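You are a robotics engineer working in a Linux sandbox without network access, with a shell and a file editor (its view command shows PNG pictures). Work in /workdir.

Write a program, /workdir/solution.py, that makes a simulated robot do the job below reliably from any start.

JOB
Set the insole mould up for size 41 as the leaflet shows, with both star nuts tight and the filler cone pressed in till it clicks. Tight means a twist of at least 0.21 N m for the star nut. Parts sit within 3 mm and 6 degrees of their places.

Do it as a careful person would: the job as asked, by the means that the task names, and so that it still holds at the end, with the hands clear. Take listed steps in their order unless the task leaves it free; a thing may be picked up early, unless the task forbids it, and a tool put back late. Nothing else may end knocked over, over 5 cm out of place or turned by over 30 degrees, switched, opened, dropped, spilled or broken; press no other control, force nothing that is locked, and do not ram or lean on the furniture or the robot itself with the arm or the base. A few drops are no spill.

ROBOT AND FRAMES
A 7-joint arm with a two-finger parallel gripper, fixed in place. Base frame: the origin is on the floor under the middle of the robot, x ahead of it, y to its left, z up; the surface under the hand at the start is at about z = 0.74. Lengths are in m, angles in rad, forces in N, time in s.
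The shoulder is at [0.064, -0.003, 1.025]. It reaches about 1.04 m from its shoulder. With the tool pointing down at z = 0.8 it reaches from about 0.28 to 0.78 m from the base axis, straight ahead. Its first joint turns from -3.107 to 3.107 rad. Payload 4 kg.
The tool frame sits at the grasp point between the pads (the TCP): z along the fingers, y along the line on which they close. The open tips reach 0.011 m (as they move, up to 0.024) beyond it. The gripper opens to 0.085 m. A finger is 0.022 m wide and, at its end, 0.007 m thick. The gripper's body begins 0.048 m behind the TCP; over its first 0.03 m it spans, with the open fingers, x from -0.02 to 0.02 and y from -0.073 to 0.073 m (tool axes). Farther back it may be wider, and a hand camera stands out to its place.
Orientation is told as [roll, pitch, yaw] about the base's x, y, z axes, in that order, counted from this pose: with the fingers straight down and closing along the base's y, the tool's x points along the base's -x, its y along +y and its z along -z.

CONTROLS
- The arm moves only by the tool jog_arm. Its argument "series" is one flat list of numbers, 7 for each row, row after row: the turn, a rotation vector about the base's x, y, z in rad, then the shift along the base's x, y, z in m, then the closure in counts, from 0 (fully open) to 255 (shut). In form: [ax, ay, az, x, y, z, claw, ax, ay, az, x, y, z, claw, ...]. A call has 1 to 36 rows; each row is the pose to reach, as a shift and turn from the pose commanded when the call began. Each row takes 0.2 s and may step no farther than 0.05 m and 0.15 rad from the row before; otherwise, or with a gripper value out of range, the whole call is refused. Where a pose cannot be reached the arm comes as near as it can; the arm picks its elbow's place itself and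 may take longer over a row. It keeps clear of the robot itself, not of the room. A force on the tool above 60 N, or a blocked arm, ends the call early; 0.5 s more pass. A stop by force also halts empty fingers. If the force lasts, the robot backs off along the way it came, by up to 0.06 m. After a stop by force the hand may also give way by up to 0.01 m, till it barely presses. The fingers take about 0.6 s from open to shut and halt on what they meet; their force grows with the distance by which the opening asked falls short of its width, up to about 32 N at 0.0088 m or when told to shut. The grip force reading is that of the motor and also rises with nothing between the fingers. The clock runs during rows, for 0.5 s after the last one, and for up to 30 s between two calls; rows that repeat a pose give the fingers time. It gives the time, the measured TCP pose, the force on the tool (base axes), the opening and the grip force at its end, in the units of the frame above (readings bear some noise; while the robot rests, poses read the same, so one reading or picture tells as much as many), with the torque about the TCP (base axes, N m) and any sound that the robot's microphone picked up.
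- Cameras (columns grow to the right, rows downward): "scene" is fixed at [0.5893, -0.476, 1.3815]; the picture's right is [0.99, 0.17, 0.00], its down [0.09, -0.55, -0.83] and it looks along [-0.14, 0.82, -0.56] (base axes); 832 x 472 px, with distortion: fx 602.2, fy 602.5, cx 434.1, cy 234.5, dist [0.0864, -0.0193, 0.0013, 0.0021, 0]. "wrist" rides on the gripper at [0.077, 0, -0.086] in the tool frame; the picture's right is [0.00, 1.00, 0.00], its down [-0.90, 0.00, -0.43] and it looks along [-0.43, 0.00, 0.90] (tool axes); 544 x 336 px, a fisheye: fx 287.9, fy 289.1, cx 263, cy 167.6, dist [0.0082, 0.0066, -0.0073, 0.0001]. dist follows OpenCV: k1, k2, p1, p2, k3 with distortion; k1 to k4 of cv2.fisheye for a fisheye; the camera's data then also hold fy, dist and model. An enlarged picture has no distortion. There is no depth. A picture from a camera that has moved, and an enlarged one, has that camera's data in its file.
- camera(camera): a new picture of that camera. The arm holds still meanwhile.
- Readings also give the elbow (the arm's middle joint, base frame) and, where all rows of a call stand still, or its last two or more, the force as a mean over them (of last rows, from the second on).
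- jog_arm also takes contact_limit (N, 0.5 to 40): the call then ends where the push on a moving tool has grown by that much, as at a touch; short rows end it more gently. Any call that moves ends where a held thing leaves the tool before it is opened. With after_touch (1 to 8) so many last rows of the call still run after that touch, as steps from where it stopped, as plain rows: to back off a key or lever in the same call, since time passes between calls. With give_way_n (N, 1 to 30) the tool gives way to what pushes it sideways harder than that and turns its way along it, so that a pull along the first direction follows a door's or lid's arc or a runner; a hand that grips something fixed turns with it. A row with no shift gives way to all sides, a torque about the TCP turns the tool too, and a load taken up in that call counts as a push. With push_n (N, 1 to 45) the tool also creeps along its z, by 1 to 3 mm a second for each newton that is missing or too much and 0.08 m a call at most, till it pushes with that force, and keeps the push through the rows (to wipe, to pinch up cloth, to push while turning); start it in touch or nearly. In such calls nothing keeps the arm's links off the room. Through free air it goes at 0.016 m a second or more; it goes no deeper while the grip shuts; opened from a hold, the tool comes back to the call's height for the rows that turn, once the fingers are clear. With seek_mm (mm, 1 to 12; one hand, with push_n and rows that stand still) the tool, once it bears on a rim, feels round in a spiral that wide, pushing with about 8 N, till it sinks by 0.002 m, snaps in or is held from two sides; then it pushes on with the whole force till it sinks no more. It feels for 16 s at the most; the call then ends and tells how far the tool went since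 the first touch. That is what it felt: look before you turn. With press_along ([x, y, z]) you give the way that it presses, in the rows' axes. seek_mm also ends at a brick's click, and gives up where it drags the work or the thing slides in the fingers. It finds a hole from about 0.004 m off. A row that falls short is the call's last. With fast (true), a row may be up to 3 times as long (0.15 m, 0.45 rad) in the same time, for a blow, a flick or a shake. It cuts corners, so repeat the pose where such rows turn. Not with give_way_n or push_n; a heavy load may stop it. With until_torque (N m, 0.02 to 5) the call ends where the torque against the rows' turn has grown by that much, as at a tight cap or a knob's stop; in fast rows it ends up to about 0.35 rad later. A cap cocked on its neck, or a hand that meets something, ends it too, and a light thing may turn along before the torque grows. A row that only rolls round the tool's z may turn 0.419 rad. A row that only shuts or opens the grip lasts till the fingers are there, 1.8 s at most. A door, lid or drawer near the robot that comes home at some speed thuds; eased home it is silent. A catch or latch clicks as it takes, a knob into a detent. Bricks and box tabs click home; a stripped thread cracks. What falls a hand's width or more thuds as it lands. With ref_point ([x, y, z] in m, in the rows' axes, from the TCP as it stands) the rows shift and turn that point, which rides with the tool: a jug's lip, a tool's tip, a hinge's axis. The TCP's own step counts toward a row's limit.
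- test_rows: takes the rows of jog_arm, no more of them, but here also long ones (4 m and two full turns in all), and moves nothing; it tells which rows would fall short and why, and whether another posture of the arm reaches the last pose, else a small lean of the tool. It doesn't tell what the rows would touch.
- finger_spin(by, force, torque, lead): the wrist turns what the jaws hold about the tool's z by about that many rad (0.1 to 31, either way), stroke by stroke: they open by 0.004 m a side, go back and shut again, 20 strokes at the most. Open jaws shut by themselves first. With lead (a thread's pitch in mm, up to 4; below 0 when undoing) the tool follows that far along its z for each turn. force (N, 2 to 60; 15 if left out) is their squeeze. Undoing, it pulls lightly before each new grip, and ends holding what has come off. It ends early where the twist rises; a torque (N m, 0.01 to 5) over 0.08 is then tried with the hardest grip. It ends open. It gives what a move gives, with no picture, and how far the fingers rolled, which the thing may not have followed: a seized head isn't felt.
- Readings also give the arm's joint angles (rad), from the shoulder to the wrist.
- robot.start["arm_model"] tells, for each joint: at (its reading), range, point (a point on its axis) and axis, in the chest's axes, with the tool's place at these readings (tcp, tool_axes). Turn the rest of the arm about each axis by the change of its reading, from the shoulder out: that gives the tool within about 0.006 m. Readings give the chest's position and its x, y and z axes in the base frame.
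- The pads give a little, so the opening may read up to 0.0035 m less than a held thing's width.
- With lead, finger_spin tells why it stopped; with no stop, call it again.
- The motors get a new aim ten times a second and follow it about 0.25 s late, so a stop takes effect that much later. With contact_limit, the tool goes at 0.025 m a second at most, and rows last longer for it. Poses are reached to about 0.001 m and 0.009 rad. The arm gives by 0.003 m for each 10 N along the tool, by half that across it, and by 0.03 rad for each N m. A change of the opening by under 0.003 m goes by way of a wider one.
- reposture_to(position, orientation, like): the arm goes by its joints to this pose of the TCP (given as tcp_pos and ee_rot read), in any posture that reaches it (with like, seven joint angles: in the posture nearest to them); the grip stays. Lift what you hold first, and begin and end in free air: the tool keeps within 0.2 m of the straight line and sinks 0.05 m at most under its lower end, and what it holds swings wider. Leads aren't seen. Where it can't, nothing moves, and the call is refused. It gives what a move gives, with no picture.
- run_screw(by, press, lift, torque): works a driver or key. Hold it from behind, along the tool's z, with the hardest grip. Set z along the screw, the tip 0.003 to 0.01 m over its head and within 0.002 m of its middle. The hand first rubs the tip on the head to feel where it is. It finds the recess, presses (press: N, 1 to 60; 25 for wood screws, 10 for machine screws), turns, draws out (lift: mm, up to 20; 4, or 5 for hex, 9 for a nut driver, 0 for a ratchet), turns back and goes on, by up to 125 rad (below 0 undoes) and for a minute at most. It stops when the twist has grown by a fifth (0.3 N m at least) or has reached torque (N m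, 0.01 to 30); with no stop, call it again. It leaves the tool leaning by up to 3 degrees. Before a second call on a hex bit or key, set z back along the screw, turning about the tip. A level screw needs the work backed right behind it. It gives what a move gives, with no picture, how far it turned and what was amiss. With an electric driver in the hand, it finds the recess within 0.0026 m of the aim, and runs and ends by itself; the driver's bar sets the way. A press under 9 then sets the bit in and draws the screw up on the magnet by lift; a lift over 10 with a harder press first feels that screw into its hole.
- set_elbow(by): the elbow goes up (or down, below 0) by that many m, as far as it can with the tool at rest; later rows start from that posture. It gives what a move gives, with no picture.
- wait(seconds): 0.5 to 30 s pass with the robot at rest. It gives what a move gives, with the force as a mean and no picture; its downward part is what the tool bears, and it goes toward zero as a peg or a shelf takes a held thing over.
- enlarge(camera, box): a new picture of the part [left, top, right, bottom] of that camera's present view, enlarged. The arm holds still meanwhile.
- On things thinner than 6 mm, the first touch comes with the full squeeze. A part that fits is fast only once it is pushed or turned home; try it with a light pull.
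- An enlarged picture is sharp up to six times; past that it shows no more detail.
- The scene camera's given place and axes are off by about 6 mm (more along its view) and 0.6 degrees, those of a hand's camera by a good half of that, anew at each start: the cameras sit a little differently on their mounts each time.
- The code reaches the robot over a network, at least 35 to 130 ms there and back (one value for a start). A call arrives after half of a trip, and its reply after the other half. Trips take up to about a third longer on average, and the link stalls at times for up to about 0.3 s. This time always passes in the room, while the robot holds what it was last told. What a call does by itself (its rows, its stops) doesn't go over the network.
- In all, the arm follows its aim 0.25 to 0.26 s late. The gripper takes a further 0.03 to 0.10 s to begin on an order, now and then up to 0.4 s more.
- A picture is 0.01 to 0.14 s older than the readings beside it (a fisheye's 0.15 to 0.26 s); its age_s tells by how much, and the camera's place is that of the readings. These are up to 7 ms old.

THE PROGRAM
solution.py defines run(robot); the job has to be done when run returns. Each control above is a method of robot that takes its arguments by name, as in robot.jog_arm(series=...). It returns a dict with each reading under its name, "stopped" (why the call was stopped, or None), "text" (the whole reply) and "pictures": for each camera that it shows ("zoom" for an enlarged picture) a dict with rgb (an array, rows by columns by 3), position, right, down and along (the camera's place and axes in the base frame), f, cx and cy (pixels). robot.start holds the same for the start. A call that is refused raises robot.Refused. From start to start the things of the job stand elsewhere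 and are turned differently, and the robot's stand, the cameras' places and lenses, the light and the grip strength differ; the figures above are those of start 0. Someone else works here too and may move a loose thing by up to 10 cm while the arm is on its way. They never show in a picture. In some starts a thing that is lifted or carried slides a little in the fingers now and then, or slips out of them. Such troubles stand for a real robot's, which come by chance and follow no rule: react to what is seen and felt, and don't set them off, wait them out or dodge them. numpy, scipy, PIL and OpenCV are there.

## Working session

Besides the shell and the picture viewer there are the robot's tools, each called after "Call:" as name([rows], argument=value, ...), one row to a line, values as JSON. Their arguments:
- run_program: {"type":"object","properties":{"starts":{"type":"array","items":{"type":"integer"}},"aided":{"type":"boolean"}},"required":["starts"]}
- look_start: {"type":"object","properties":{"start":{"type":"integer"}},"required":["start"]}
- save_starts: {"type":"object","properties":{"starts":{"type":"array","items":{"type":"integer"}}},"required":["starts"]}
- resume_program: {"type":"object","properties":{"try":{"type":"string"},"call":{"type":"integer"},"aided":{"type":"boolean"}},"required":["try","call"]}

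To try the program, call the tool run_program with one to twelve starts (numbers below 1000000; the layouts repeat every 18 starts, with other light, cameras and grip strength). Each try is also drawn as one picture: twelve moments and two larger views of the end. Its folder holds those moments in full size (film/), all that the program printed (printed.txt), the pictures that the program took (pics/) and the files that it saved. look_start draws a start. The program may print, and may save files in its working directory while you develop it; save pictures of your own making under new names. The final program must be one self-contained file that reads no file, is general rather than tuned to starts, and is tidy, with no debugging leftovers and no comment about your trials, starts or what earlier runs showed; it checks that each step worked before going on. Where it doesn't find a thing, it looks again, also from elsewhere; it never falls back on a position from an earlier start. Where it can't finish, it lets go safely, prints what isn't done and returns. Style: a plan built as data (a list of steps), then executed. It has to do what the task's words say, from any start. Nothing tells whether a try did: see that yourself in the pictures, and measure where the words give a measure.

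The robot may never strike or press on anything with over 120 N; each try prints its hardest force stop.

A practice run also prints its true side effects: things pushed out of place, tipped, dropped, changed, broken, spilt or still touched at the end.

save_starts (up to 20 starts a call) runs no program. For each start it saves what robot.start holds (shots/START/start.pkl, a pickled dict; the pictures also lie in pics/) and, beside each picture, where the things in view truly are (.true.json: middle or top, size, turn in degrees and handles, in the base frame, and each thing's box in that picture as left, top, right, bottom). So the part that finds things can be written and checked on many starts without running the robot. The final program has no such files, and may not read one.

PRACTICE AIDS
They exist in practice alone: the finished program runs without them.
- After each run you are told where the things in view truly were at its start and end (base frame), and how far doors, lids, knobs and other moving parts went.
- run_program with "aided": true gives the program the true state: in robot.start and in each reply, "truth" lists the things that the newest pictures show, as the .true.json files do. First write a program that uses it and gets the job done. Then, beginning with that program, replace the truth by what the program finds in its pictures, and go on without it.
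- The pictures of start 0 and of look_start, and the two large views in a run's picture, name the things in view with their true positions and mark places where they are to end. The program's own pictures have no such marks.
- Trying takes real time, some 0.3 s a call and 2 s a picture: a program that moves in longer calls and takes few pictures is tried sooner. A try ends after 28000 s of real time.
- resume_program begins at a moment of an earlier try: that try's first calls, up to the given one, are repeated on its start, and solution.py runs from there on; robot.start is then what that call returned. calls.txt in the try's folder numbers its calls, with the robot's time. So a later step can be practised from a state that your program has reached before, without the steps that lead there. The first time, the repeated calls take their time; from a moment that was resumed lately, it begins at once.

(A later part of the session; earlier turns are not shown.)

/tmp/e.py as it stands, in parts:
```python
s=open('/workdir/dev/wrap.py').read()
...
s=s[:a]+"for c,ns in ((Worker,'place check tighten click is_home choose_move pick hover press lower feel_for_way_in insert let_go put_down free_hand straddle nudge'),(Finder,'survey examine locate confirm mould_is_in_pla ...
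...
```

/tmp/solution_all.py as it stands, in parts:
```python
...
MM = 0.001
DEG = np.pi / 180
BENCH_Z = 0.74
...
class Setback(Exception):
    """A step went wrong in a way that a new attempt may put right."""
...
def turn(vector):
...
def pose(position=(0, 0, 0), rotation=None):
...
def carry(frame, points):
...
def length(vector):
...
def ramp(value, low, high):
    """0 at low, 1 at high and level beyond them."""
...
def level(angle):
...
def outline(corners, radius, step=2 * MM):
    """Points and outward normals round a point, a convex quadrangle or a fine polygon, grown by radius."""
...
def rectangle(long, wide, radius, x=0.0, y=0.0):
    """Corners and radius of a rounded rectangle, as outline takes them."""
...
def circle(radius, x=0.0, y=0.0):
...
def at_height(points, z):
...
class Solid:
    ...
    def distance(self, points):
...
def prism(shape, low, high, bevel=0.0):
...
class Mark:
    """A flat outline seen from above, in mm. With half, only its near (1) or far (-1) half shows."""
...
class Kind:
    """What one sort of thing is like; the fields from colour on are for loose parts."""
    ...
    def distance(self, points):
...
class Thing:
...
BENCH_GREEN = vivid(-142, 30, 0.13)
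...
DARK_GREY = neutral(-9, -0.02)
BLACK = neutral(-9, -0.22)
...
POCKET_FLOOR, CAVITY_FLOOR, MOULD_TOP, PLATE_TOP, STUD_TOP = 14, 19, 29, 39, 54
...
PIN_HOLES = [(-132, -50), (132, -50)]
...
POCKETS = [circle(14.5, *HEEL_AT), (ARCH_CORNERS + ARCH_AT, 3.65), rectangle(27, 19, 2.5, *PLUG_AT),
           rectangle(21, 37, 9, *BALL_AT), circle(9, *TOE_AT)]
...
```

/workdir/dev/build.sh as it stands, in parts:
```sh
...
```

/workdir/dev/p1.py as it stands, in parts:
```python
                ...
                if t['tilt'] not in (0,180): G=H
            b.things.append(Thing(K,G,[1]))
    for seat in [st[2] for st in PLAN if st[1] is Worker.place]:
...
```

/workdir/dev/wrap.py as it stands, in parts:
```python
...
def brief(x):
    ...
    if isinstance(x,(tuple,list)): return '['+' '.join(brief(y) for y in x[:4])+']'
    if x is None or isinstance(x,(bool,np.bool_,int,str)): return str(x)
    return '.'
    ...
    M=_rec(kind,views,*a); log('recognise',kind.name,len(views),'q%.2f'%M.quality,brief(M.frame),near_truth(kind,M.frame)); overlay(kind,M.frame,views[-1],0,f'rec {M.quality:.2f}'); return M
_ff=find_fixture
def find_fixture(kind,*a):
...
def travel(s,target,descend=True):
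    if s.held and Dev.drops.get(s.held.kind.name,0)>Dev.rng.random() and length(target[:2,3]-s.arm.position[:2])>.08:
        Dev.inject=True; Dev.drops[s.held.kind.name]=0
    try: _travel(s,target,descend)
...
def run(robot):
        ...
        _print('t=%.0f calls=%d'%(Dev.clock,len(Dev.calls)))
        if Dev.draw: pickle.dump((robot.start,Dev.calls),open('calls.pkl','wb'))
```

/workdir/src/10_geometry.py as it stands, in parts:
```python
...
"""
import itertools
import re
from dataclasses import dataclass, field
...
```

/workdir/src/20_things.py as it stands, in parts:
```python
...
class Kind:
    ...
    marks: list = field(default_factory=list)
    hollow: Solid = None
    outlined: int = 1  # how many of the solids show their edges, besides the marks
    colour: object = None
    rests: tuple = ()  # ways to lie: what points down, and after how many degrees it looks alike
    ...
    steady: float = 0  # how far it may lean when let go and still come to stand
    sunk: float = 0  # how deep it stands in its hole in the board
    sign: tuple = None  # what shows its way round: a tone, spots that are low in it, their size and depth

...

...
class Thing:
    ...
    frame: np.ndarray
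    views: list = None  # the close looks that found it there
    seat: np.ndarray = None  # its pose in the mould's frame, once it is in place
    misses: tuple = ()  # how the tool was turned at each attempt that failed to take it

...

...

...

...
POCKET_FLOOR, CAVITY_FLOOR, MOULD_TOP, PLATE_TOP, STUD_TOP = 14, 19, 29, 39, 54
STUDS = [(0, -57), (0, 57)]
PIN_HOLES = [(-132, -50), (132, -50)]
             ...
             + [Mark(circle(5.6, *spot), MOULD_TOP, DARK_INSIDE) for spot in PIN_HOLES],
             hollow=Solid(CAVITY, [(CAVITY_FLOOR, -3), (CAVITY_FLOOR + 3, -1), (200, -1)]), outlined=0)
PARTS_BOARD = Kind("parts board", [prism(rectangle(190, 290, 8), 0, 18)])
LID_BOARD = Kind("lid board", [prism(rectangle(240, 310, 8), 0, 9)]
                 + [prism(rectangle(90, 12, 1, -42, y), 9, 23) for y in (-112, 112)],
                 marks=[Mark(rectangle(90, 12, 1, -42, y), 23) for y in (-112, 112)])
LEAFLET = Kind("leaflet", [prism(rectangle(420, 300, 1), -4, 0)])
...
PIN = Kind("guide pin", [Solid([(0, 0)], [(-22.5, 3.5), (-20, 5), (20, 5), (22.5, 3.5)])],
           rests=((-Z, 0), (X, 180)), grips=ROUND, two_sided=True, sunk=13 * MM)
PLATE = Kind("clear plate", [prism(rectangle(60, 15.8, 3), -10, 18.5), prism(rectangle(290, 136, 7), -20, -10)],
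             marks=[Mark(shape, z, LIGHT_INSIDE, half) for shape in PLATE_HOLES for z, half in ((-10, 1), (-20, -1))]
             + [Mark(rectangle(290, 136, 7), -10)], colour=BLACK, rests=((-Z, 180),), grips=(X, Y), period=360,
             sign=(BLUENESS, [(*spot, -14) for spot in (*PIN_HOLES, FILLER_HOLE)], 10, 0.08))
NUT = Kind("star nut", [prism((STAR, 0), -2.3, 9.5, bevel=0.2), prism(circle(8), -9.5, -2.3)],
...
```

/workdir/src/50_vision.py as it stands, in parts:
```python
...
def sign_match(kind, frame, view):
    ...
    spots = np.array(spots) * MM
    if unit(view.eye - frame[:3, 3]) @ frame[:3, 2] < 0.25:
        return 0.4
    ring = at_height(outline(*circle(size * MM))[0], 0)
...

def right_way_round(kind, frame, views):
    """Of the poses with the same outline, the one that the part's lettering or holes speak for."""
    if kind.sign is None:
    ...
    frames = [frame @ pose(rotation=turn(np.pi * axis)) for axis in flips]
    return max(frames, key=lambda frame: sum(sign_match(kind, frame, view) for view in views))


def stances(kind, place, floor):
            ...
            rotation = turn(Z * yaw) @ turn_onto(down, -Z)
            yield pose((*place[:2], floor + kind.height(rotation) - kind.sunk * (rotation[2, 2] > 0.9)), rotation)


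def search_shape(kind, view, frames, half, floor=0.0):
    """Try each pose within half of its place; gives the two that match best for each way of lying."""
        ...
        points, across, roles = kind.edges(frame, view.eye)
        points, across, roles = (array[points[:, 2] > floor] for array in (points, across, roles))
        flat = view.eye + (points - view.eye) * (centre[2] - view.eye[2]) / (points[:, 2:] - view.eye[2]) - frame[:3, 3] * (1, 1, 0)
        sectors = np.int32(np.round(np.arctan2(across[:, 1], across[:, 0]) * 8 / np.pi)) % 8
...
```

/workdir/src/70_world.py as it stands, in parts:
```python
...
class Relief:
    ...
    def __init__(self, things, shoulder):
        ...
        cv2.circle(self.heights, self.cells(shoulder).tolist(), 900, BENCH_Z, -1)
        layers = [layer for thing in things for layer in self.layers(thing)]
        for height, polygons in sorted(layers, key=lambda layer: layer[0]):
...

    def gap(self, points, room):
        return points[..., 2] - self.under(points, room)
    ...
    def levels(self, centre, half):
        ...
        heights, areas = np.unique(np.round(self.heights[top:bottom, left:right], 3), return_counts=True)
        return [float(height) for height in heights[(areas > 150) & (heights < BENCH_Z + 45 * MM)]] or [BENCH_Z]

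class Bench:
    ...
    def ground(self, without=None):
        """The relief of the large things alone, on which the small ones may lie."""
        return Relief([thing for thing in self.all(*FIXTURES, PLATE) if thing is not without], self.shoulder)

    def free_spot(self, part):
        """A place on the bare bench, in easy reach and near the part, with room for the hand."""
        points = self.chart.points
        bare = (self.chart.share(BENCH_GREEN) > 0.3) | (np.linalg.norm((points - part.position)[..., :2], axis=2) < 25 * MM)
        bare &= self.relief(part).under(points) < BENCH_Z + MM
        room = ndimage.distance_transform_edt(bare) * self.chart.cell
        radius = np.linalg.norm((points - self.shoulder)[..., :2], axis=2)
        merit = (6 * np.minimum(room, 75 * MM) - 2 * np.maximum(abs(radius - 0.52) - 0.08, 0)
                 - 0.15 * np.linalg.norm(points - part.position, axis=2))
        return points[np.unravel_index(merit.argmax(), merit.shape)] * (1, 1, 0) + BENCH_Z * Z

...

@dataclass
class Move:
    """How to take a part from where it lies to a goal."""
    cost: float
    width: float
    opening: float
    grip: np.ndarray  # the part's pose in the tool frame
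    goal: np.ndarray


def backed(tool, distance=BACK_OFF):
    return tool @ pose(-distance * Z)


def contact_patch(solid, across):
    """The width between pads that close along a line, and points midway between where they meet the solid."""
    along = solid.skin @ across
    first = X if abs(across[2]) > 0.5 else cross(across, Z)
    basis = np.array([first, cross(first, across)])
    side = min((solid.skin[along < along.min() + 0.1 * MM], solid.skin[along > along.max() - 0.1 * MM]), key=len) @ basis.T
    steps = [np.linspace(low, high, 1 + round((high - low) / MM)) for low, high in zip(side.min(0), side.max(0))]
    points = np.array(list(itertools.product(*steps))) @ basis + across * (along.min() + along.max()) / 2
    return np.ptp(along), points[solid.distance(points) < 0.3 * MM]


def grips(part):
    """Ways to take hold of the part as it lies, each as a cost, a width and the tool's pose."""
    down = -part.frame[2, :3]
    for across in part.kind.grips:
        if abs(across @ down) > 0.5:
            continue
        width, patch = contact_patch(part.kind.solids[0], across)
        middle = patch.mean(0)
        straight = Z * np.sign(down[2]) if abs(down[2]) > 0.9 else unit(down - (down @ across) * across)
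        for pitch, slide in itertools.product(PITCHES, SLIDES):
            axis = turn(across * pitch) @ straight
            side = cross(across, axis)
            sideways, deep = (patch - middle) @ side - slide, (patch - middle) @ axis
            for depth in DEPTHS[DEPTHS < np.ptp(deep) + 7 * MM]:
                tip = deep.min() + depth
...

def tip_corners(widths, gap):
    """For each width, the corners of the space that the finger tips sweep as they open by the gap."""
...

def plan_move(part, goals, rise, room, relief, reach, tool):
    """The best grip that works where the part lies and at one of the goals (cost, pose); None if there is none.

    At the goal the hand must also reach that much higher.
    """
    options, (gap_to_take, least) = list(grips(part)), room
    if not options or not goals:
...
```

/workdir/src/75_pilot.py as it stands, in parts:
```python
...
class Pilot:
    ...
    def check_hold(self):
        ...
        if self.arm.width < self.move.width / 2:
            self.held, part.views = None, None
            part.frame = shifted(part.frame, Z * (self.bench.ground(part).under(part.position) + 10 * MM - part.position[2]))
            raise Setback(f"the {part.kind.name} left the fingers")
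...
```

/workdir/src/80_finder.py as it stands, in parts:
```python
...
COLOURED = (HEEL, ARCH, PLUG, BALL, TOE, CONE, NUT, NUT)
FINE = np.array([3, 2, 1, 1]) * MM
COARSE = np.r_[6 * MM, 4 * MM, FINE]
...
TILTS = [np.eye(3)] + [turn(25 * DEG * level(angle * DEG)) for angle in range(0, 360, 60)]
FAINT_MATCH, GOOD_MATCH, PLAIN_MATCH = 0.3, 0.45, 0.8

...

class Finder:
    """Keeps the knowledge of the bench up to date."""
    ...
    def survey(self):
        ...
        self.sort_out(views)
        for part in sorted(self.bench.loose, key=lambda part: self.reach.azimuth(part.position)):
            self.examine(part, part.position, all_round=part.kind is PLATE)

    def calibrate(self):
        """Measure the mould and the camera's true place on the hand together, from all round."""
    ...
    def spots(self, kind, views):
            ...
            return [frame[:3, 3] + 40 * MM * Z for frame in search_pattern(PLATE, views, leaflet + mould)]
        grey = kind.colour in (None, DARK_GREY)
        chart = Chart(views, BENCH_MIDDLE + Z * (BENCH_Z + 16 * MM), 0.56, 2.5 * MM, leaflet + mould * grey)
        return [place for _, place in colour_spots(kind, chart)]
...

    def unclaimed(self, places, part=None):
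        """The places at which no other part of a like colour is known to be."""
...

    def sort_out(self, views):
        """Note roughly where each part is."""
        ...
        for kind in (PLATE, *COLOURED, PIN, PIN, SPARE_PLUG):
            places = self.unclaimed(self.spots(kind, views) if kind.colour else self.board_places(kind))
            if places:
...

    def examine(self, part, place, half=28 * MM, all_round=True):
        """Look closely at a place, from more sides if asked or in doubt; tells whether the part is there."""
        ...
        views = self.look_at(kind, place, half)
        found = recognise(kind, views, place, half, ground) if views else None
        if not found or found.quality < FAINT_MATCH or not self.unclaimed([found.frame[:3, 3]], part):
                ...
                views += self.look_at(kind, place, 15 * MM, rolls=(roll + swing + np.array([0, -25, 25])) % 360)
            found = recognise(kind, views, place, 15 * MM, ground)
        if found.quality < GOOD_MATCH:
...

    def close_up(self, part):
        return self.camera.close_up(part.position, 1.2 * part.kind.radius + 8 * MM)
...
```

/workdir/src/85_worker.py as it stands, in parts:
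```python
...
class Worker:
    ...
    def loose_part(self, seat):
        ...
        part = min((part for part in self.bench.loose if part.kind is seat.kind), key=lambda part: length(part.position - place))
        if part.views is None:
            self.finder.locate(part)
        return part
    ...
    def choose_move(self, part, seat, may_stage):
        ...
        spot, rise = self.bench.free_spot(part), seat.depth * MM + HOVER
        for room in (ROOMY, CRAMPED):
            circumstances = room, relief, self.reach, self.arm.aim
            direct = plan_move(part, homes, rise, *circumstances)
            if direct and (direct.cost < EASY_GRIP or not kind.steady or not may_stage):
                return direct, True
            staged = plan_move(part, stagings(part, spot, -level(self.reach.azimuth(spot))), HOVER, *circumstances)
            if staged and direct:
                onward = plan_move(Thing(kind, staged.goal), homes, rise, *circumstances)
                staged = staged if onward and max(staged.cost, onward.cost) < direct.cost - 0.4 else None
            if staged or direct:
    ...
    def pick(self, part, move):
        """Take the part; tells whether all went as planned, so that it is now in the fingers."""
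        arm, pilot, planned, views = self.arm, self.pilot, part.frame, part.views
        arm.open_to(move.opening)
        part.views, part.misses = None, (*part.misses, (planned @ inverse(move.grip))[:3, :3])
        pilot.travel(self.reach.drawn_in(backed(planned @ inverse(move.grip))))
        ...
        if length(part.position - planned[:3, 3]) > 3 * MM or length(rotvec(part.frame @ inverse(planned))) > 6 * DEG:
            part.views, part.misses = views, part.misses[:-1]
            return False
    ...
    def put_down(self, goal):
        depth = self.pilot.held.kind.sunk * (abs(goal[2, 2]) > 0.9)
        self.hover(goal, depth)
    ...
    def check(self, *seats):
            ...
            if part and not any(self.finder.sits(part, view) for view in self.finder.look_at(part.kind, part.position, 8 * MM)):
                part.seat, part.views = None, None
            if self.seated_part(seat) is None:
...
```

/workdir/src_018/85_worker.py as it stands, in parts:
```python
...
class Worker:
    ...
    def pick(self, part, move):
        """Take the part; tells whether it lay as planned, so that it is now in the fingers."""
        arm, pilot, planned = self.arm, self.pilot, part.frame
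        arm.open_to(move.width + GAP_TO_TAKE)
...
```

```bash
cd /workdir && cp -r src src_021 && cat dev/ed.py && cat > /tmp/e1.py <<'E'
exec(open('/workdir/dev/ed.py').read())
# ---- kinds: holes in place of sunk
sub('20','''    hollow: Solid = None
''','''    hollow: Solid = None
    holes: list = field(default_factory=list)  # round or square ones in its top, each a shape and its floor (mm)
''')
sub('20','''    sunk: float = 0  # how deep it stands in its hole in the board
''','')
sub('20','''(200, -1)]), outlined=0)
PARTS_BOARD = Kind("parts board", [prism(rectangle(190, 290, 8), 0, 18)])
''','''(200, -1)]),
             holes=[(shape, POCKET_FLOOR) for shape in POCKETS + [circle(5.6, *spot) for spot in PIN_HOLES]], outlined=0)
PARTS_BOARD = Kind("parts board", [prism(rectangle(190, 290, 8), 0, 18)],
                   holes=[(circle(5.6, x, y), 5) for x in (-50, 50) for y in (-100, 100)])
''')
sub('20','grips=ROUND, two_sided=True, sunk=13 * MM)','grips=ROUND, two_sided=True)')
sub('20','''+ [Mark(rectangle(290, 136, 7), -10)], colour=BLACK, rests=((-Z, 180),), grips=(X, Y), period=360,
''','''+ [Mark(rectangle(290, 136, 7), -10)], holes=[(PLATE_HOLES[-1], -20)],
             colour=BLACK, rests=((-Z, 180),), grips=(X, Y), period=360,
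''')
sub('50','floor + kind.height(rotation) - kind.sunk * (rotation[2, 2] > 0.9)), rotation)','floor + kind.height(rotation)), rotation)')
sub('50','def search_shape(kind, view, frames, half, floor=0.0):','def search_shape(kind, view, frames, half):')
sub('50','''        points, across, roles = (array[points[:, 2] > floor] for array in (points, across, roles))
''','')
sub('50','''@ frame[:3, 2] < 0.25:
        return 0.4''','''@ frame[:3, 2] < 0.5:
        return 0.4''')
sub('50','''def right_way_round(kind, frame, views):
    """Of the poses with the same outline, the one that the part's lettering or holes speak for."""''',
'''def right_way_round(kind, frame, views, former):
    """Of the poses with the same outline, the one that the lettering or holes speak for, or else the former one."""''')
sub('50','''key=lambda frame: sum(sign_match(kind, frame, view) for view in views))''',
'''key=lambda frame: sum(sign_match(kind, frame, view) for view in views)
               + 0.01 * frame[:3, 2] @ former[:3, 2])''')
# ---- relief
a=open('/workdir/src/70_world.py').read()
i,j=a.index('        layers = [layer for thing in things'),a.index('    def gap(self')
a=a[:i]+'''        for thing in things:
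            cells = self.cells(thing.skin)
            (left, top), (right, bottom) = cells.min(0), cells.max(0) + 1
            patch = np.zeros((bottom - top, right - left), np.float32)
            for height, polygon in self.layers(thing):
                cv2.fillPoly(patch, [polygon - cells.min(0)], float(height))
            self.heights[top:bottom, left:right] = np.maximum(self.heights[top:bottom, left:right], patch)
        self.grown = {0: self.heights}

    def cells(self, points):
        return np.clip(np.int32(np.round((points[..., :2] - self.CORNER) / MM)), 0, self.CELLS - 1)

    def layers(self, thing):
        """Heights and outlines that draw the thing, each over the ones before."""
        layers = []
        for solid in thing.kind.solids:
            skin = carry(thing.frame, solid.skin)
            levels = np.linspace(skin[:, 2].min(), skin[:, 2].max(), 2 + int(np.ptp(skin[:, 2]) / (8 * MM)))
            layers += [(high, cv2.convexHull(self.cells(skin[skin[:, 2] >= low]))) for low, high in zip(levels, levels[1:])]
        yield from sorted(layers, key=lambda layer: layer[0])
        if thing.kind.hollow:
            yield BENCH_Z + CAVITY_FLOOR * MM, self.cells(carry(thing.frame, thing.kind.hollow.rings[1]))
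        for shape, floor in thing.kind.holes:
            rim = carry(thing.frame, at_height(outline(*shape, step=2)[0], floor) * MM)
            yield rim[:, 2].mean(), self.cells(rim)

    def under(self, points, room=0):
        """The height of the highest thing within that room (mm) of each point; of the lowest, if it is below 0."""
        if room not in self.grown:
            shape = cv2.getStructuringElement(cv2.MORPH_RECT if room == WIDE else cv2.MORPH_ELLIPSE, (2 * abs(room) + 1,) * 2)
            self.grown[room] = (cv2.dilate if room > 0 else cv2.erode)(self.heights, shape)
        cells = self.cells(points)
        return self.grown[room][cells[..., 1], cells[..., 0]]

'''+a[j:]
open('/workdir/src/70_world.py','w').write(a)
sub('70','(areas > 150)','(areas > 80)')
sub('70','''        return Relief([thing for thing in self.all(*FIXTURES, PLATE) if thing is not without], self.shoulder)
''','''        plates = [plate for plate in self.all(PLATE) if plate is not without and (plate.views or plate.seat is not None)]
        return Relief(self.all(*FIXTURES) + plates, self.shoulder)
''')
sub('70','''        """A place on the bare bench, in easy reach and near the part, with room for the hand."""
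        points = self.chart.points
        bare = (self.chart.share(BENCH_GREEN) > 0.3) | (np.linalg.norm((points - part.position)[..., :2], axis=2) < 25 * MM)
        bare &= self.relief(part).under(points) < BENCH_Z + MM
        room = ndimage.distance_transform_edt(bare) * self.chart.cell
        radius = np.linalg.norm((points - self.shoulder)[..., :2], axis=2)
        merit = (6 * np.minimum(room, 75 * MM) - 2 * np.maximum(abs(radius - 0.52) - 0.08, 0)
                 - 0.15 * np.linalg.norm(points - part.position, axis=2))
''','''        """A place on the bare bench with room for the hand: in easy reach, away from the edge and near the part."""
        points, green = self.chart.points, ndimage.binary_opening(self.chart.share(BENCH_GREEN) > 0.3, iterations=2)
        top = cv2.fillConvexPoly(np.zeros(green.shape, np.uint8), cv2.convexHull(cv2.findNonZero(np.uint8(green))), 1)
        away, radius = (np.linalg.norm((points - point)[..., :2], axis=2) for point in (part.position, self.shoulder))
        bare = (green | (away < 25 * MM)) & (self.relief(part).under(points) < BENCH_Z + MM)
        room, inland = (ndimage.distance_transform_edt(area) * self.chart.cell for area in (bare, top))
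        merit = (6 * np.minimum(room, 75 * MM) + 2 * np.minimum(inland, 0.14)
                 - 2 * np.maximum(abs(radius - 0.52) - 0.08, 0) - 0.15 * away)
''')
# ---- recognition
a=open('/workdir/src/80_finder.py').read()
i,j=a.index('@dataclass\nclass Match'),a.index('class Finder:')
a=a[:i]+'''@dataclass
class Match:
    """A pose of a part, how well its outline suits the views, and its rank when lettering and holes count too."""
    quality: float
    rank: float
    frame: np.ndarray


def match(part, frame, views, play, ground, trust):
    kind, reaches = part.kind, FINE if play is RESTING else COARSE
    frame, support = fit(kind, frame, views, play, reaches, ground=None if kind is PLATE else ground)
    frame = right_way_round(kind, frame, views, part.frame)
    colour, sign = (np.mean([test(kind, frame, view) for view in views]) for test in (colour_match, sign_match))
    sunk = 0 if kind is PLATE else -ground.gap(carry(frame, kind.skin), -3).min()
    quality = trust * support * (0.3 + 0.7 * colour) * (1 - 0.6 * ramp(sunk, 2 * MM, 5 * MM))
    return Match(quality, quality * (0.7 + 0.3 * sign), frame)


def recognise(part, views, place, half, ground):
    """The best match for a part within half of a place. With several views it need not lie level."""
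    kind, matches, view = part.kind, [], views[0]
    floors = ground.levels(place, half + kind.radius)
    if kind is PLATE and len(views) > 1:
        floors += [floors[-1] + 15 * MM, floors[-1] + 30 * MM]
    for floor in floors:
        spot = place if kind is PLATE else view.on_level(view.project(place), floor + 10 * MM)
        for frame in search_shape(kind, view, list(stances(kind, spot, floor)), half):
            foot = carry(frame, kind.skin * (1 if kind is PLATE else 0.3))
            borne = abs(ground.under(foot).max() - floor) < 2 * MM
            frame = right_way_round(kind, frame, views, part.frame)
            matches.append(match(part, frame, views, RESTING, ground, 0.7 + 0.3 * borne))
    matches.sort(key=lambda found: -found.rank)
    if len(views) > 1 and (matches[0].quality < PLAIN_MATCH or kind is PLATE):
        for found, tilt in itertools.product(matches[:4], TILTS[:1] if kind is PLATE else TILTS):
            matches.append(match(part, pose(found.frame[:3, 3], tilt @ found.frame[:3, :3]), views, LOOSELY, ground, 0.92))
    return max(matches, key=lambda found: found.rank)


'''+a[j:]
open('/workdir/src/80_finder.py','w').write(a)
sub('80','recognise(kind, views, place, half, ground) if','recognise(part, views, place, half, ground) if')
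sub('80','recognise(kind, views, place, 15 * MM, ground)','recognise(part, views, place, 15 * MM, ground)')
E
python3 /tmp/e1.py && cat dev/t4.py | head -30
```

```text
def sub(f,a,b,n=1):
    import glob
    f=glob.glob(f'/workdir/src/{f}*')[0]
    s=open(f).read(); assert s.count(a)==n,(f,a,s.count(a)); open(f,'w').write(s.replace(a,b))
exec(open('/workdir/dev/t1.py').read().split("if __name__")[0])
DEBUG=len(sys.argv)>1
NAME={v:k for k,v in KIND.items()}; NAME[LEAFLET]='mould leaflet'
ims=[]
for n in LOGS:
    if len(sys.argv)>1 and str(n) not in sys.argv[1:]: continue
    t0=time.time(); L=load(n); m=Mount(); V=[View(p,m,T) for T,p in L['survey']]; m.balance(V); TT=truth(n); out=[]
    def err(K,p,yaw=None):
        c=[t for t in TT if t['name']==NAME[K]]
        if not c: return '?'
        t=min(c,key=lambda t:length(p[:2]-t['centre'][:2])); return '%.0f'%(length(p[:2]-t['centre'][:2])*1e3)+('' if yaw is None else '/%.0f'%((yaw/DEG-t['yaw']+180)%360-180))
    found=[]
    for K in (LEAFLET,MOULD,PARTS_BOARD,LID_BOARD):
        th=find_fixture(K,V,found)
        if th: found.append(th); p=th.position if K is not LEAFLET else carry(th.frame@inverse(LEAFLET_STANCE),[0,.096,0]); out.append(K.name[:5]+' '+err(K,p,heading(th.frame[:,0])))
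        else: out.append(K.name+' MISSING')
    out.append('plate '+','.join(err(PLATE,f[:3,3],heading(f[:,0])) for f in search_pattern(PLATE,V,found[:2],2)))
    ch=Chart(V,BENCH_MIDDLE+Z*.756,.56,2.5*MM,found[:1]); ch2=Chart(V,BENCH_MIDDLE+Z*.756,.56,2.5*MM,found[:2])
    for K in (HEEL,ARCH,PLUG,BALL,TOE,CONE,NUT):
        out.append(K.name.split()[-2 if K in(HEEL,ARCH,BALL,TOE,PLUG) else -1]+' '+','.join('%.1f@'%s+err(K,p) for s,p in colour_spots(K,ch2 if K is NUT else ch)[:4 if K is NUT else 2]))
    print(n,' | '.join(out),'%.1fs'%(time.time()-t0))
```

```bash
cd /workdir && cat > /tmp/e2.py <<'E'
exec(open('/workdir/dev/ed.py').read())
sub('20','''    views: list = None  # the close looks that found it there
''','''    seen: bool = False  # whether a close look found it there and the hand has not been at it since
''')
sub('70','(plate.views or plate.seat','(plate.seen or plate.seat')
sub('75','self.held, part.views = None, None','self.held, part.seen = None, False')
sub('85','''        if part.views is None:
''','''        if not part.seen:
''')
sub('85','''        part.views = None
        raise Setback(f"there is no way''','''        rough = plan_move(part, rough_grips(part), shunts(part, spot), HOVER, *circumstances)
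        if rough:
            return rough, False
        part.seen = False
        raise Setback(f"there is no way''')
sub('85','''arm, pilot, planned, views = self.arm, self.pilot, part.frame, part.views''','arm, pilot, planned = self.arm, self.pilot, part.frame')
sub('85','part.views, part.misses = None, (*part','part.seen, part.misses = False, (*part')
sub('85','part.views, part.misses = views, part.misses[:-1]','part.seen, part.misses = True, part.misses[:-1]')
sub('85','part.seat, part.views = None, None','part.seat, part.seen = None, False')
sub('85','direct = plan_move(part, homes, rise,','direct = plan_move(part, grips(part), homes, rise,')
sub('85','''            staged = plan_move(part, stagings(part, spot, -level(self.reach.azimuth(spot))), HOVER, *circumstances)
            if staged and direct:
                onward = plan_move(Thing(kind, staged.goal), homes, rise, *circumstances)
''','''            staged = plan_move(part, grips(part), stagings(part, spot, inward), HOVER, *circumstances)
            if staged and direct:
                later = Thing(kind, staged.goal)
                onward = plan_move(later, grips(later), homes, rise, *circumstances)
''')
sub('85','''        for room in (ROOMY, CRAMPED):
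''','''        inward = -level(self.reach.azimuth(spot))
        for room in (ROOMY, CRAMPED):
''')
sub('85','depth = self.pilot.held.kind.sunk * (abs(goal[2, 2]) > 0.9)','depth = BOARD_HOLE_DEPTH * MM * (self.pilot.held.kind is PIN and abs(goal[2, 2]) > 0.9)')
sub('20','holes=[(circle(5.6, x, y), 5) for','holes=[(circle(5.6, x, y), 18 - BOARD_HOLE_DEPTH) for')
sub('20','''STUDS = [''','''BOARD_HOLE_DEPTH = 13
STUDS = [''')
sub('70','''def plan_move(part, goals, rise, room, relief, reach, tool):
    """The best grip that works where the part lies and at one of the goals (cost, pose); None if there is none.
''','''def plan_move(part, options, goals, rise, room, relief, reach, tool):
    """The best of the grips that works where the part lies and at one of the goals (cost, pose), or None.
''')
sub('70','list(grips(part)), room','list(options), room')
sub('70','''def tip_corners(''','''def rough_grips(part):
    """Like grips, but from straight above and along any line, so that the part may turn as the fingers shut."""
    for rotation in map(hand_down, np.arange(0, 360, 10) * DEG):
        local = (part.skin - part.position) @ rotation
        low, high = local.min(0), local.max(0)
        width = high[1] - low[1]
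        for slide, depth in itertools.product(np.arange(-16, 17, 2) * MM, DEPTHS[DEPTHS < high[2] - low[2]]):
            covered = min(high[0], slide + PAD_HALF) - max(low[0], slide - PAD_HALF)
            if covered > 4 * MM and width < 60 * MM:
                position = part.position + rotation @ (slide, low[1] + width / 2, low[2] + depth - tip_reach(width))
                yield 5 * MM / covered + 5 * MM / depth + (abs(slide) + width) / (40 * MM), width, pose(position, rotation)


def tip_corners(''')
a=open('/workdir/src/70_world.py').read().rstrip('\n')
open('/workdir/src/70_world.py','w').write(a+'''


def shunts(part, spot):
    """Poses (with costs) in which to put a part down at a spot, lying as it does now."""
    rotations = [turn(Z * yaw * DEG) @ part.frame[:3, :3] for yaw in range(0, 360, 30)]
    return [(0, pose(spot + part.kind.height(rotation) * Z, rotation)) for rotation in rotations]


''')
a=open('/workdir/src/80_finder.py').read()
i,j=a.index('    def unclaimed('),a.index('    def sort_out(')
a=a[:i]+'''    def unclaimed(self, places, kind, part=None):
        """The places that lie off all other parts that could be taken for one of that kind."""
        others = [thing for thing in self.bench.things if thing is not part
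                  and (thing.kind is kind or (kind in DRAB and thing.kind in DRAB))]
        claims = [(thing.position, 45 * MM if thing.kind is PLATE else 20 * MM) for thing in others]
        return [place for place in places if all(length((place - centre)[:2]) > radius for centre, radius in claims)]

'''+a[j:]
i,j=a.index('    def examine('),a.index('    def close_up(')
a=a[:i]+'''    def examine(self, part, place, half, all_round):
        """The best match for the part round a place, looked at from more sides if asked or in doubt."""
        kind, ground = part.kind, self.bench.ground(part)
        twins = [thing for thing in self.bench.all(kind) if thing is not part]
        views = self.look_at(kind, place, half)
        found = recognise(part, views, place, half, ground, twins) if views else NO_MATCH
        doubtful = found.quality < SURE_MATCH or (kind.sign and found.frame[2, 2] < 0.9)
        if found.quality > FAINT_MATCH and (all_round or doubtful):
            place, roll = found.frame[:3, 3], self.reach.split(self.arm.aim)[3] / DEG
            for swing in sorted((120, 240), key=lambda swing: abs((roll + swing) % 360 - roll)):
                views += self.look_at(kind, place, 15 * MM, rolls=(roll + swing + np.array([0, -25, 25])) % 360)
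            found = recognise(part, views, place, 15 * MM, ground, twins)
        return found

    def leads(self, part):
        """Places to look for a part and how widely, from where it was last known to be to anywhere on the bench."""
        kind, last, near, far = part.kind, part.position, 28 * MM, 70 * MM
        yield last, near
        if self.pilot.go_and_look(last, 0.33):
            nearby = [place for place in self.spots(kind, [self.camera.whole()]) if length(place - last) < 0.25]
            yield from ((place, near) for place in self.unclaimed(nearby, kind, part)[:3])
        yield last, far
        places = self.spots(kind, self.overview())[:8] + self.board_places(kind)
        yield from ((place, near) for place in self.unclaimed(places, kind, part))
        yield from ((last + 1.6 * far * level(angle * DEG), far) for angle in range(0, 360, 60))

    def locate(self, part, all_round=True):
        """Follow the leads until the part is found. A pin has no telling colour, so it must match well or best."""
        self.arm.open_to(FULL_OPENING)
        best = NO_MATCH
        for place, half in self.leads(part):
            best = max(best, self.examine(part, place, half, all_round), key=lambda found: found.quality)
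            if best.quality > (SURE_MATCH if part.kind is PIN else GOOD_MATCH):
                break
        if best.quality < GOOD_MATCH:
            raise Setback(f"the {part.kind.name} is not in sight")
        part.frame, part.seen = best.frame, True

'''+a[j:]
open('/workdir/src/80_finder.py','w').write(a)
sub('80','if kind.colour else self.board_places(kind))','if kind.colour else self.board_places(kind), kind)')
sub('80','FAINT_MATCH, GOOD_MATCH, PLAIN_MATCH = 0.3, 0.45, 0.8','FAINT_MATCH, GOOD_MATCH, SURE_MATCH, PLAIN_MATCH = 0.3, 0.45, 0.7, 0.8')
sub('80','''FINE = np''','''DRAB = (PLATE, NUT, PIN, SPARE_PLUG)
FINE = np''')
sub('80','''        for part in sorted(self.bench.loose, key=lambda part: self.reach.azimuth(part.position)):
            self.examine(part, part.position, all_round=part.kind is PLATE)
''','''        for part in sorted(self.bench.loose, key=lambda part: self.reach.azimuth(part.position)):
            with contextlib.suppress(Setback):
                self.locate(part, all_round=part.kind is PLATE)
''')
sub('10','import itertools\n','import contextlib\nimport itertools\n')
sub('80','''        grey = kind.colour in (None, DARK_GREY)
''','')
sub('80','leaflet + mould * grey','leaflet + mould * (kind in DRAB)')
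sub('80','''def match(part,''','''NO_MATCH = Match(0, 0, np.eye(4))


def match(part,''')
sub('80','''def recognise(part, views, place, half, ground):
    """The best match for a part within half of a place. With several views it need not lie level."""''',
'''def recognise(part, views, place, half, ground, twins):
    """The best match for a part within half of a place and off its twins. With several views it need not lie level."""''')
sub('80','''    return max(matches, key=lambda found: found.rank)
''','''    matches = [found for found in matches if all(twin.distance(found.frame[None, :3, 3]) > 2 * MM for twin in twins)]
    return max(matches, key=lambda found: found.rank, default=NO_MATCH)
''')
E
python3 /tmp/e2.py && grep -n "views" src/85_worker.py src/75_pilot.py src/70_world.py; grep -n "sunk" src/*
```

```text
src/80_finder.py:30:    sunk = 0 if kind is PLATE else -ground.gap(carry(frame, kind.skin), -3).min()
src/80_finder.py:31:    quality = trust * support * (0.3 + 0.7 * colour) * (1 - 0.6 * ramp(sunk, 2 * MM, 5 * MM))
```

```bash
cd /workdir && cat > /tmp/e3.py <<'E'
exec(open('/workdir/dev/ed.py').read())
sub('80','45 * MM if thing.kind is PLATE else 20 * MM','50 * MM if thing.kind is PLATE else 28 * MM')
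a=open('/workdir/dev/wrap.py').read()
i,j=a.index('def recognise('),a.index('_ff=find_fixture')
a=a[:i]+'''def pack(v):
    return dict(jpg=cv2.imencode('.jpg',v.rgb[...,::-1],[1,96,cv2.IMWRITE_JPEG_SAMPLING_FACTOR,cv2.IMWRITE_JPEG_SAMPLING_FACTOR_444])[1],stated=v.stated,tool=v.tool,opening=v.opening,focal=v.focal,centre=v.centre,model=v.model,dist=v.dist,size=v.size)
def recognise(part,views,place,half,*a):
    kind=part.kind; M=_rec(part,views,place,half,*a); log('recognise',kind.name,len(views),'q%.2f'%M.quality,brief(M.frame),near_truth(kind,M.frame)); overlay(kind,M.frame,views[-1],0,f'rec {M.quality:.2f}')
    if Dev.draw: pickle.dump(dict(kind=kind.name,former=part.frame,views=[pack(v) for v in views],mount=(views[0].mount.offsets,views[0].mount.grey),place=place,half=half,truth=list(Dev.truth.values()),shoulder=Dev.worker.reach.shoulder,start={k:Dev.worker.robot.start[k] for k in('arm_model','chest position')},
        things=[(t.kind.name,t.frame,t.seen,t.seat) for t in Dev.worker.bench.things if t is not part],found=(M.quality,M.frame)),open('case%04d.pkl'%len(Dev.calls),'wb'))
    return M
_wi=Worker.__init__
def wi(s,r): Dev.worker=s; _wi(s,r)
Worker.__init__=wi
'''+a[j:]
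a=a.replace('''Dev.drops.get(s.held.kind.name,0)>Dev.rng.random() and''','''Dev.drops.get(s.held.kind.name,0)>Dev.rng.random() and not getattr(Dev,'staging',0) and''').replace("Dev.drops[s.held.kind.name]=0","Dev.drops[s.held.kind.name]-=1")
a=a.replace('''        if Dev.draw: pickle.dump((robot.start,Dev.calls),open('calls.pkl','wb'))''','''_co=carry_out
def carry_out(w,action,args):
    ok=_co(w,action,args)
    if not ok and Dev.drops: log('PRINT step FAILED'); _print('step failed',action.__name__,brief(args[0]) if args else ''); Dev.failed=getattr(Dev,'failed',0)+1; return Dev.failed<3
    return ok
''')
a=a.replace("if x is None or isinstance","if isinstance(x,Match): return 'q%.2f'%x.quality\n    if x is None or isinstance")
open('/workdir/dev/wrap.py','w').write(a)
E
python3 /tmp/e3.py; tail -20 dev/wrap.py; sed -i 's/recognise(K,\[c\[0\]\],np.array(t\[.centre.\])+.005,.015,b.ground(None))/recognise(Thing(K,np.eye(4)),[c[0]],np.array(t["centre"])+.005,.015,b.ground(None),[])/; s/Thing(K,G,\[1\])/Thing(K,G,True)/' dev/p1.py; sh dev/build.sh; nproc; time python3 dev/p1.py
```

```text
    finally: Dev.inject=False
Pilot.travel=travel
_print=print
def print(*a,**k):
    _print(*a,**k)
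    if 'file' not in k: log('PRINT',*a)
_run=run
PLAN=[(a,getattr(Worker,b.__name__),*c) for a,b,*c in PLAN]
def run(robot):
    Dev.rng=np.random.default_rng(int(np.asarray(robot.start['pictures']['wrist']['rgb']).sum()))
    try: _run(Rec(robot))
    except Exception: _print(traceback.format_exc()[-900:],file=Dev.out,flush=True); _print(traceback.format_exc()[-500:])
    finally:
        _print('t=%.0f calls=%d'%(Dev.clock,len(Dev.calls)))
_co=carry_out
def carry_out(w,action,args):
    ok=_co(w,action,args)
    if not ok and Dev.drops: log('PRINT step FAILED'); _print('step failed',action.__name__,brief(args[0]) if args else ''); Dev.failed=getattr(Dev,'failed',0)+1; return Dev.failed<3
    return ok

2
19 !clear plate q0.49 e1 y0 1.9s | arch 0.6/w21 | heel 1.1/w28 | plug 0.6/w18 | toe 1.0/w17 | ball 0.5/w20 | pin 0.4/w10 | pin 0.4/w10 | plat 0.4/w16/10>10 | nut 0.4/w29 | nut 0.4/w29 | cone S3.3/w40/5>5 1.6/w40/33>44
24 !clear plate q0.56 e4 y0 2.6s | !guide pin q0.58 e16 y-133 0.3s | !star nut q0.92 e5 y1 1.0s | !star nut q0.89 e5 y-120 1.0s | arch S2.9/w14/10>51 0.6/w21 | heel 1.0/w28 | plug 0.6/w18 | toe 1.0/w17 | ball 0.5/w20 | pin 0.4/w10 | pin 0.4/w10 | plat 0.3/w16 | nut 0.4/w29 | nut 0.4/w29 | cone 0.5/w40
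31 !clear plate q0.53 e1 y1 3.5s | arch 1.7/w39/10>10 | heel 1.1/w28 | plug 0.6/w18 | toe 1.0/w17 | ball 0.5/w20 | pin 0.4/w10 | pin 0.4/w10/5>5 | plat 0.3/w16 | nut 0.4/w29 | nut 0.4/w29 | cone S3.7/w40/25>25 1.7/w40/25>54
33 !clear plate q0.53 e1 y0 2.8s | arch S2.3/w14/0>50 0.6/w21 | heel S2.0/w14/0>50 1.0/w28 | plug 0.6/w18 | toe 1.0/w17 | ball 0.5/w20 | pin 0.4/w10 | pin 0.4/w10 | plat 0.3/w16 | nut 0.4/w29 | nut 0.5/w29/10>10 | cone 0.5/w40
18 !clear plate q0.53 e1 y0 2.6s | !size plug 41 q0.75 e18 y1 0.3s | !ball core q0.58 e18 y179 0.2s | !toe core q0.65 e18 y152 0.1s | arch 0.9/w21/15>15 | heel 1.0/w28 | plug 0.6/w18 | toe 1.0/w17 | ball 0.5/w20 | pin 0.4/w10 | pin 0.4/w10/5>5 | plat 0.3/w16 | nut 0.4/w29/5>5 | nut 0.4/w29 | cone 0.6/w40/10>10
20 !clear plate q0.54 e3 y0 2.7s | !size plug 41 q0.75 e18 y3 0.3s | !ball core q0.59 e18 y180 0.2s | !guide pin q0.72 e5 y-136 0.1s | arch 0.6/w21 | heel 1.0/w28 | plug 0.6/w18 | toe 1.0/w17 | ball 0.5/w20 | pin 0.4/w10/5>5 | pin 0.5/w10/10>10 | plat 0.4/w16/10>10 | nut 0.4/w29 | nut 0.5/w29/10>10 | cone 0.8/w40/20>20
21 !clear plate q0.55 e4 y-0 1.7s | !star nut q0.71 e9 y121 0.5s | !star nut q0.69 e9 y-180 0.5s | arch 0.7/w21 | heel 1.5/w28/15>15 | plug 0.6/w18 | toe 1.0/w17 | ball 0.5/w20 | pin 0.4/w10/5>5 | pin 0.4/w10/5>5 | plat 0.6/w16/15>15 | nut 0.4/w29/5>5 | nut 0.4/w29 | cone 0.6/w40/5>5
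22 !clear plate q0.50 e2 y0 2.7s | !guide pin q0.57 e15 y-138 0.3s | arch 0.6/w21 | heel 1.0/w28 | plug 0.6/w18 | toe 1.4/w17/15>15 | ball 0.5/w20 | pin 0.4/w10 | pin 0.4/w10/5>5 | plat 0.3/w16 | nut 0.4/w29 | nut 0.4/w29/5>5 | cone 0.8/w40/15>15
23 !clear plate q0.37 e7 y0 1.8s | arch 0.7/w21/5>5 | heel 1.0/w28 | plug 0.6/w18 | toe 1.1/w17 | ball 0.5/w20 | pin 0.4/w10 | pin 0.4/w10 | plat 0.3/w16 | nut 0.4/w29 | nut 0.4/w29 | cone 0.6/w40/10>10
25 !clear plate q0.53 e9 y-0 0.7s | arch 1.0/w42 | heel 1.1/w28 | plug 0.6/w18 | toe 1.0/w17 | ball 0.5/w20 | pin NONE 6s | pin NONE 6s | plat 0.4/w16/10>10 | nut 0.4/w29 | nut 0.4/w29/5>5 | cone 0.5/w40
26 !clear plate q0.52 e4 y0 2.6s | !size plug 41 q0.69 e18 y1 0.3s | !ball core q0.55 e18 y179 0.2s | !guide pin q0.78 e5 y-133 0.1s | arch 0.6/w21 | heel 1.3/w28/10>10 | plug 0.6/w18 | toe 1.0/w17 | ball 0.5/w20 | pin 0.4/w10 | pin 0.4/w10/5>5 | plat 0.3/w16 | nut 0.4/w29 | nut 0.4/w29 | cone 0.5/w40
27 !clear plate q0.44 e25 y0 1.9s | !guide pin q0.61 e15 y-137 0.3s | !star nut q0.71 e9 y-120 0.5s | arch 0.6/w21/5>5 | heel 1.0/w28 | plug 0.6/w18 | toe 1.0/w17 | ball 0.5/w20 | pin 0.4/w10 | pin 0.4/w10 | plat 0.3/w16 | nut 0.4/w29 | nut 0.4/w29 | cone 0.5/w40
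28 !guide pin q0.64 e15 y-136 0.3s | arch 0.8/w21/5>5 | heel 1.2/w28/5>5 | plug 0.6/w18 | toe 1.0/w17 | ball 0.5/w20 | pin 0.4/w10 | pin 0.4/w10 | plat 0.4/w16/5>5 | nut 0.4/w29 | nut 0.4/w29 | cone 0.5/w40
32 !clear plate q0.40 e4 y0 1.7s | !star nut q0.75 e9 y-120 0.5s | arch S0.9/w39/15>15 0.6/w21 | heel 1.0/w28 | plug 0.6/w18 | toe 1.0/w17 | ball 0.5/w20 | pin 0.4/w10/5>5 | pin 0.4/w10/5>5 | plat 0.3/w16 | nut 0.4/w29 | nut 0.4/w29 | cone 0.5/w40
34 !clear plate q0.36 e8 y1 1.2s | !guide pin q0.60 e15 y-135 0.3s | arch 1.4/w39/10>10 | heel 1.4/w28/5>5 | plug 0.6/w18 | toe 1.0/w17 | ball 0.5/w20 | pin 0.4/w10 | pin 0.4/w10/5>5 | plat 0.3/w16 | nut 0.4/w29 | nut 0.4/w29 | cone 0.5/w40/5>5
35 !clear plate q0.52 e9 y-0 2.6s | !star nut q0.79 e9 y1 0.5s | arch 0.7/w21 | heel 1.1/w28 | plug 0.6/w18 | toe 1.0/w17 | ball 0.5/w20 | pin 0.4/w10 | pin 0.4/w10/5>5 | plat 0.4/w16 | nut 0.4/w29 | nut 0.4/w29 | cone 0.8/w40/20>20
real	3m18.137s
user	3m16.455s
sys	0m0.598s
```

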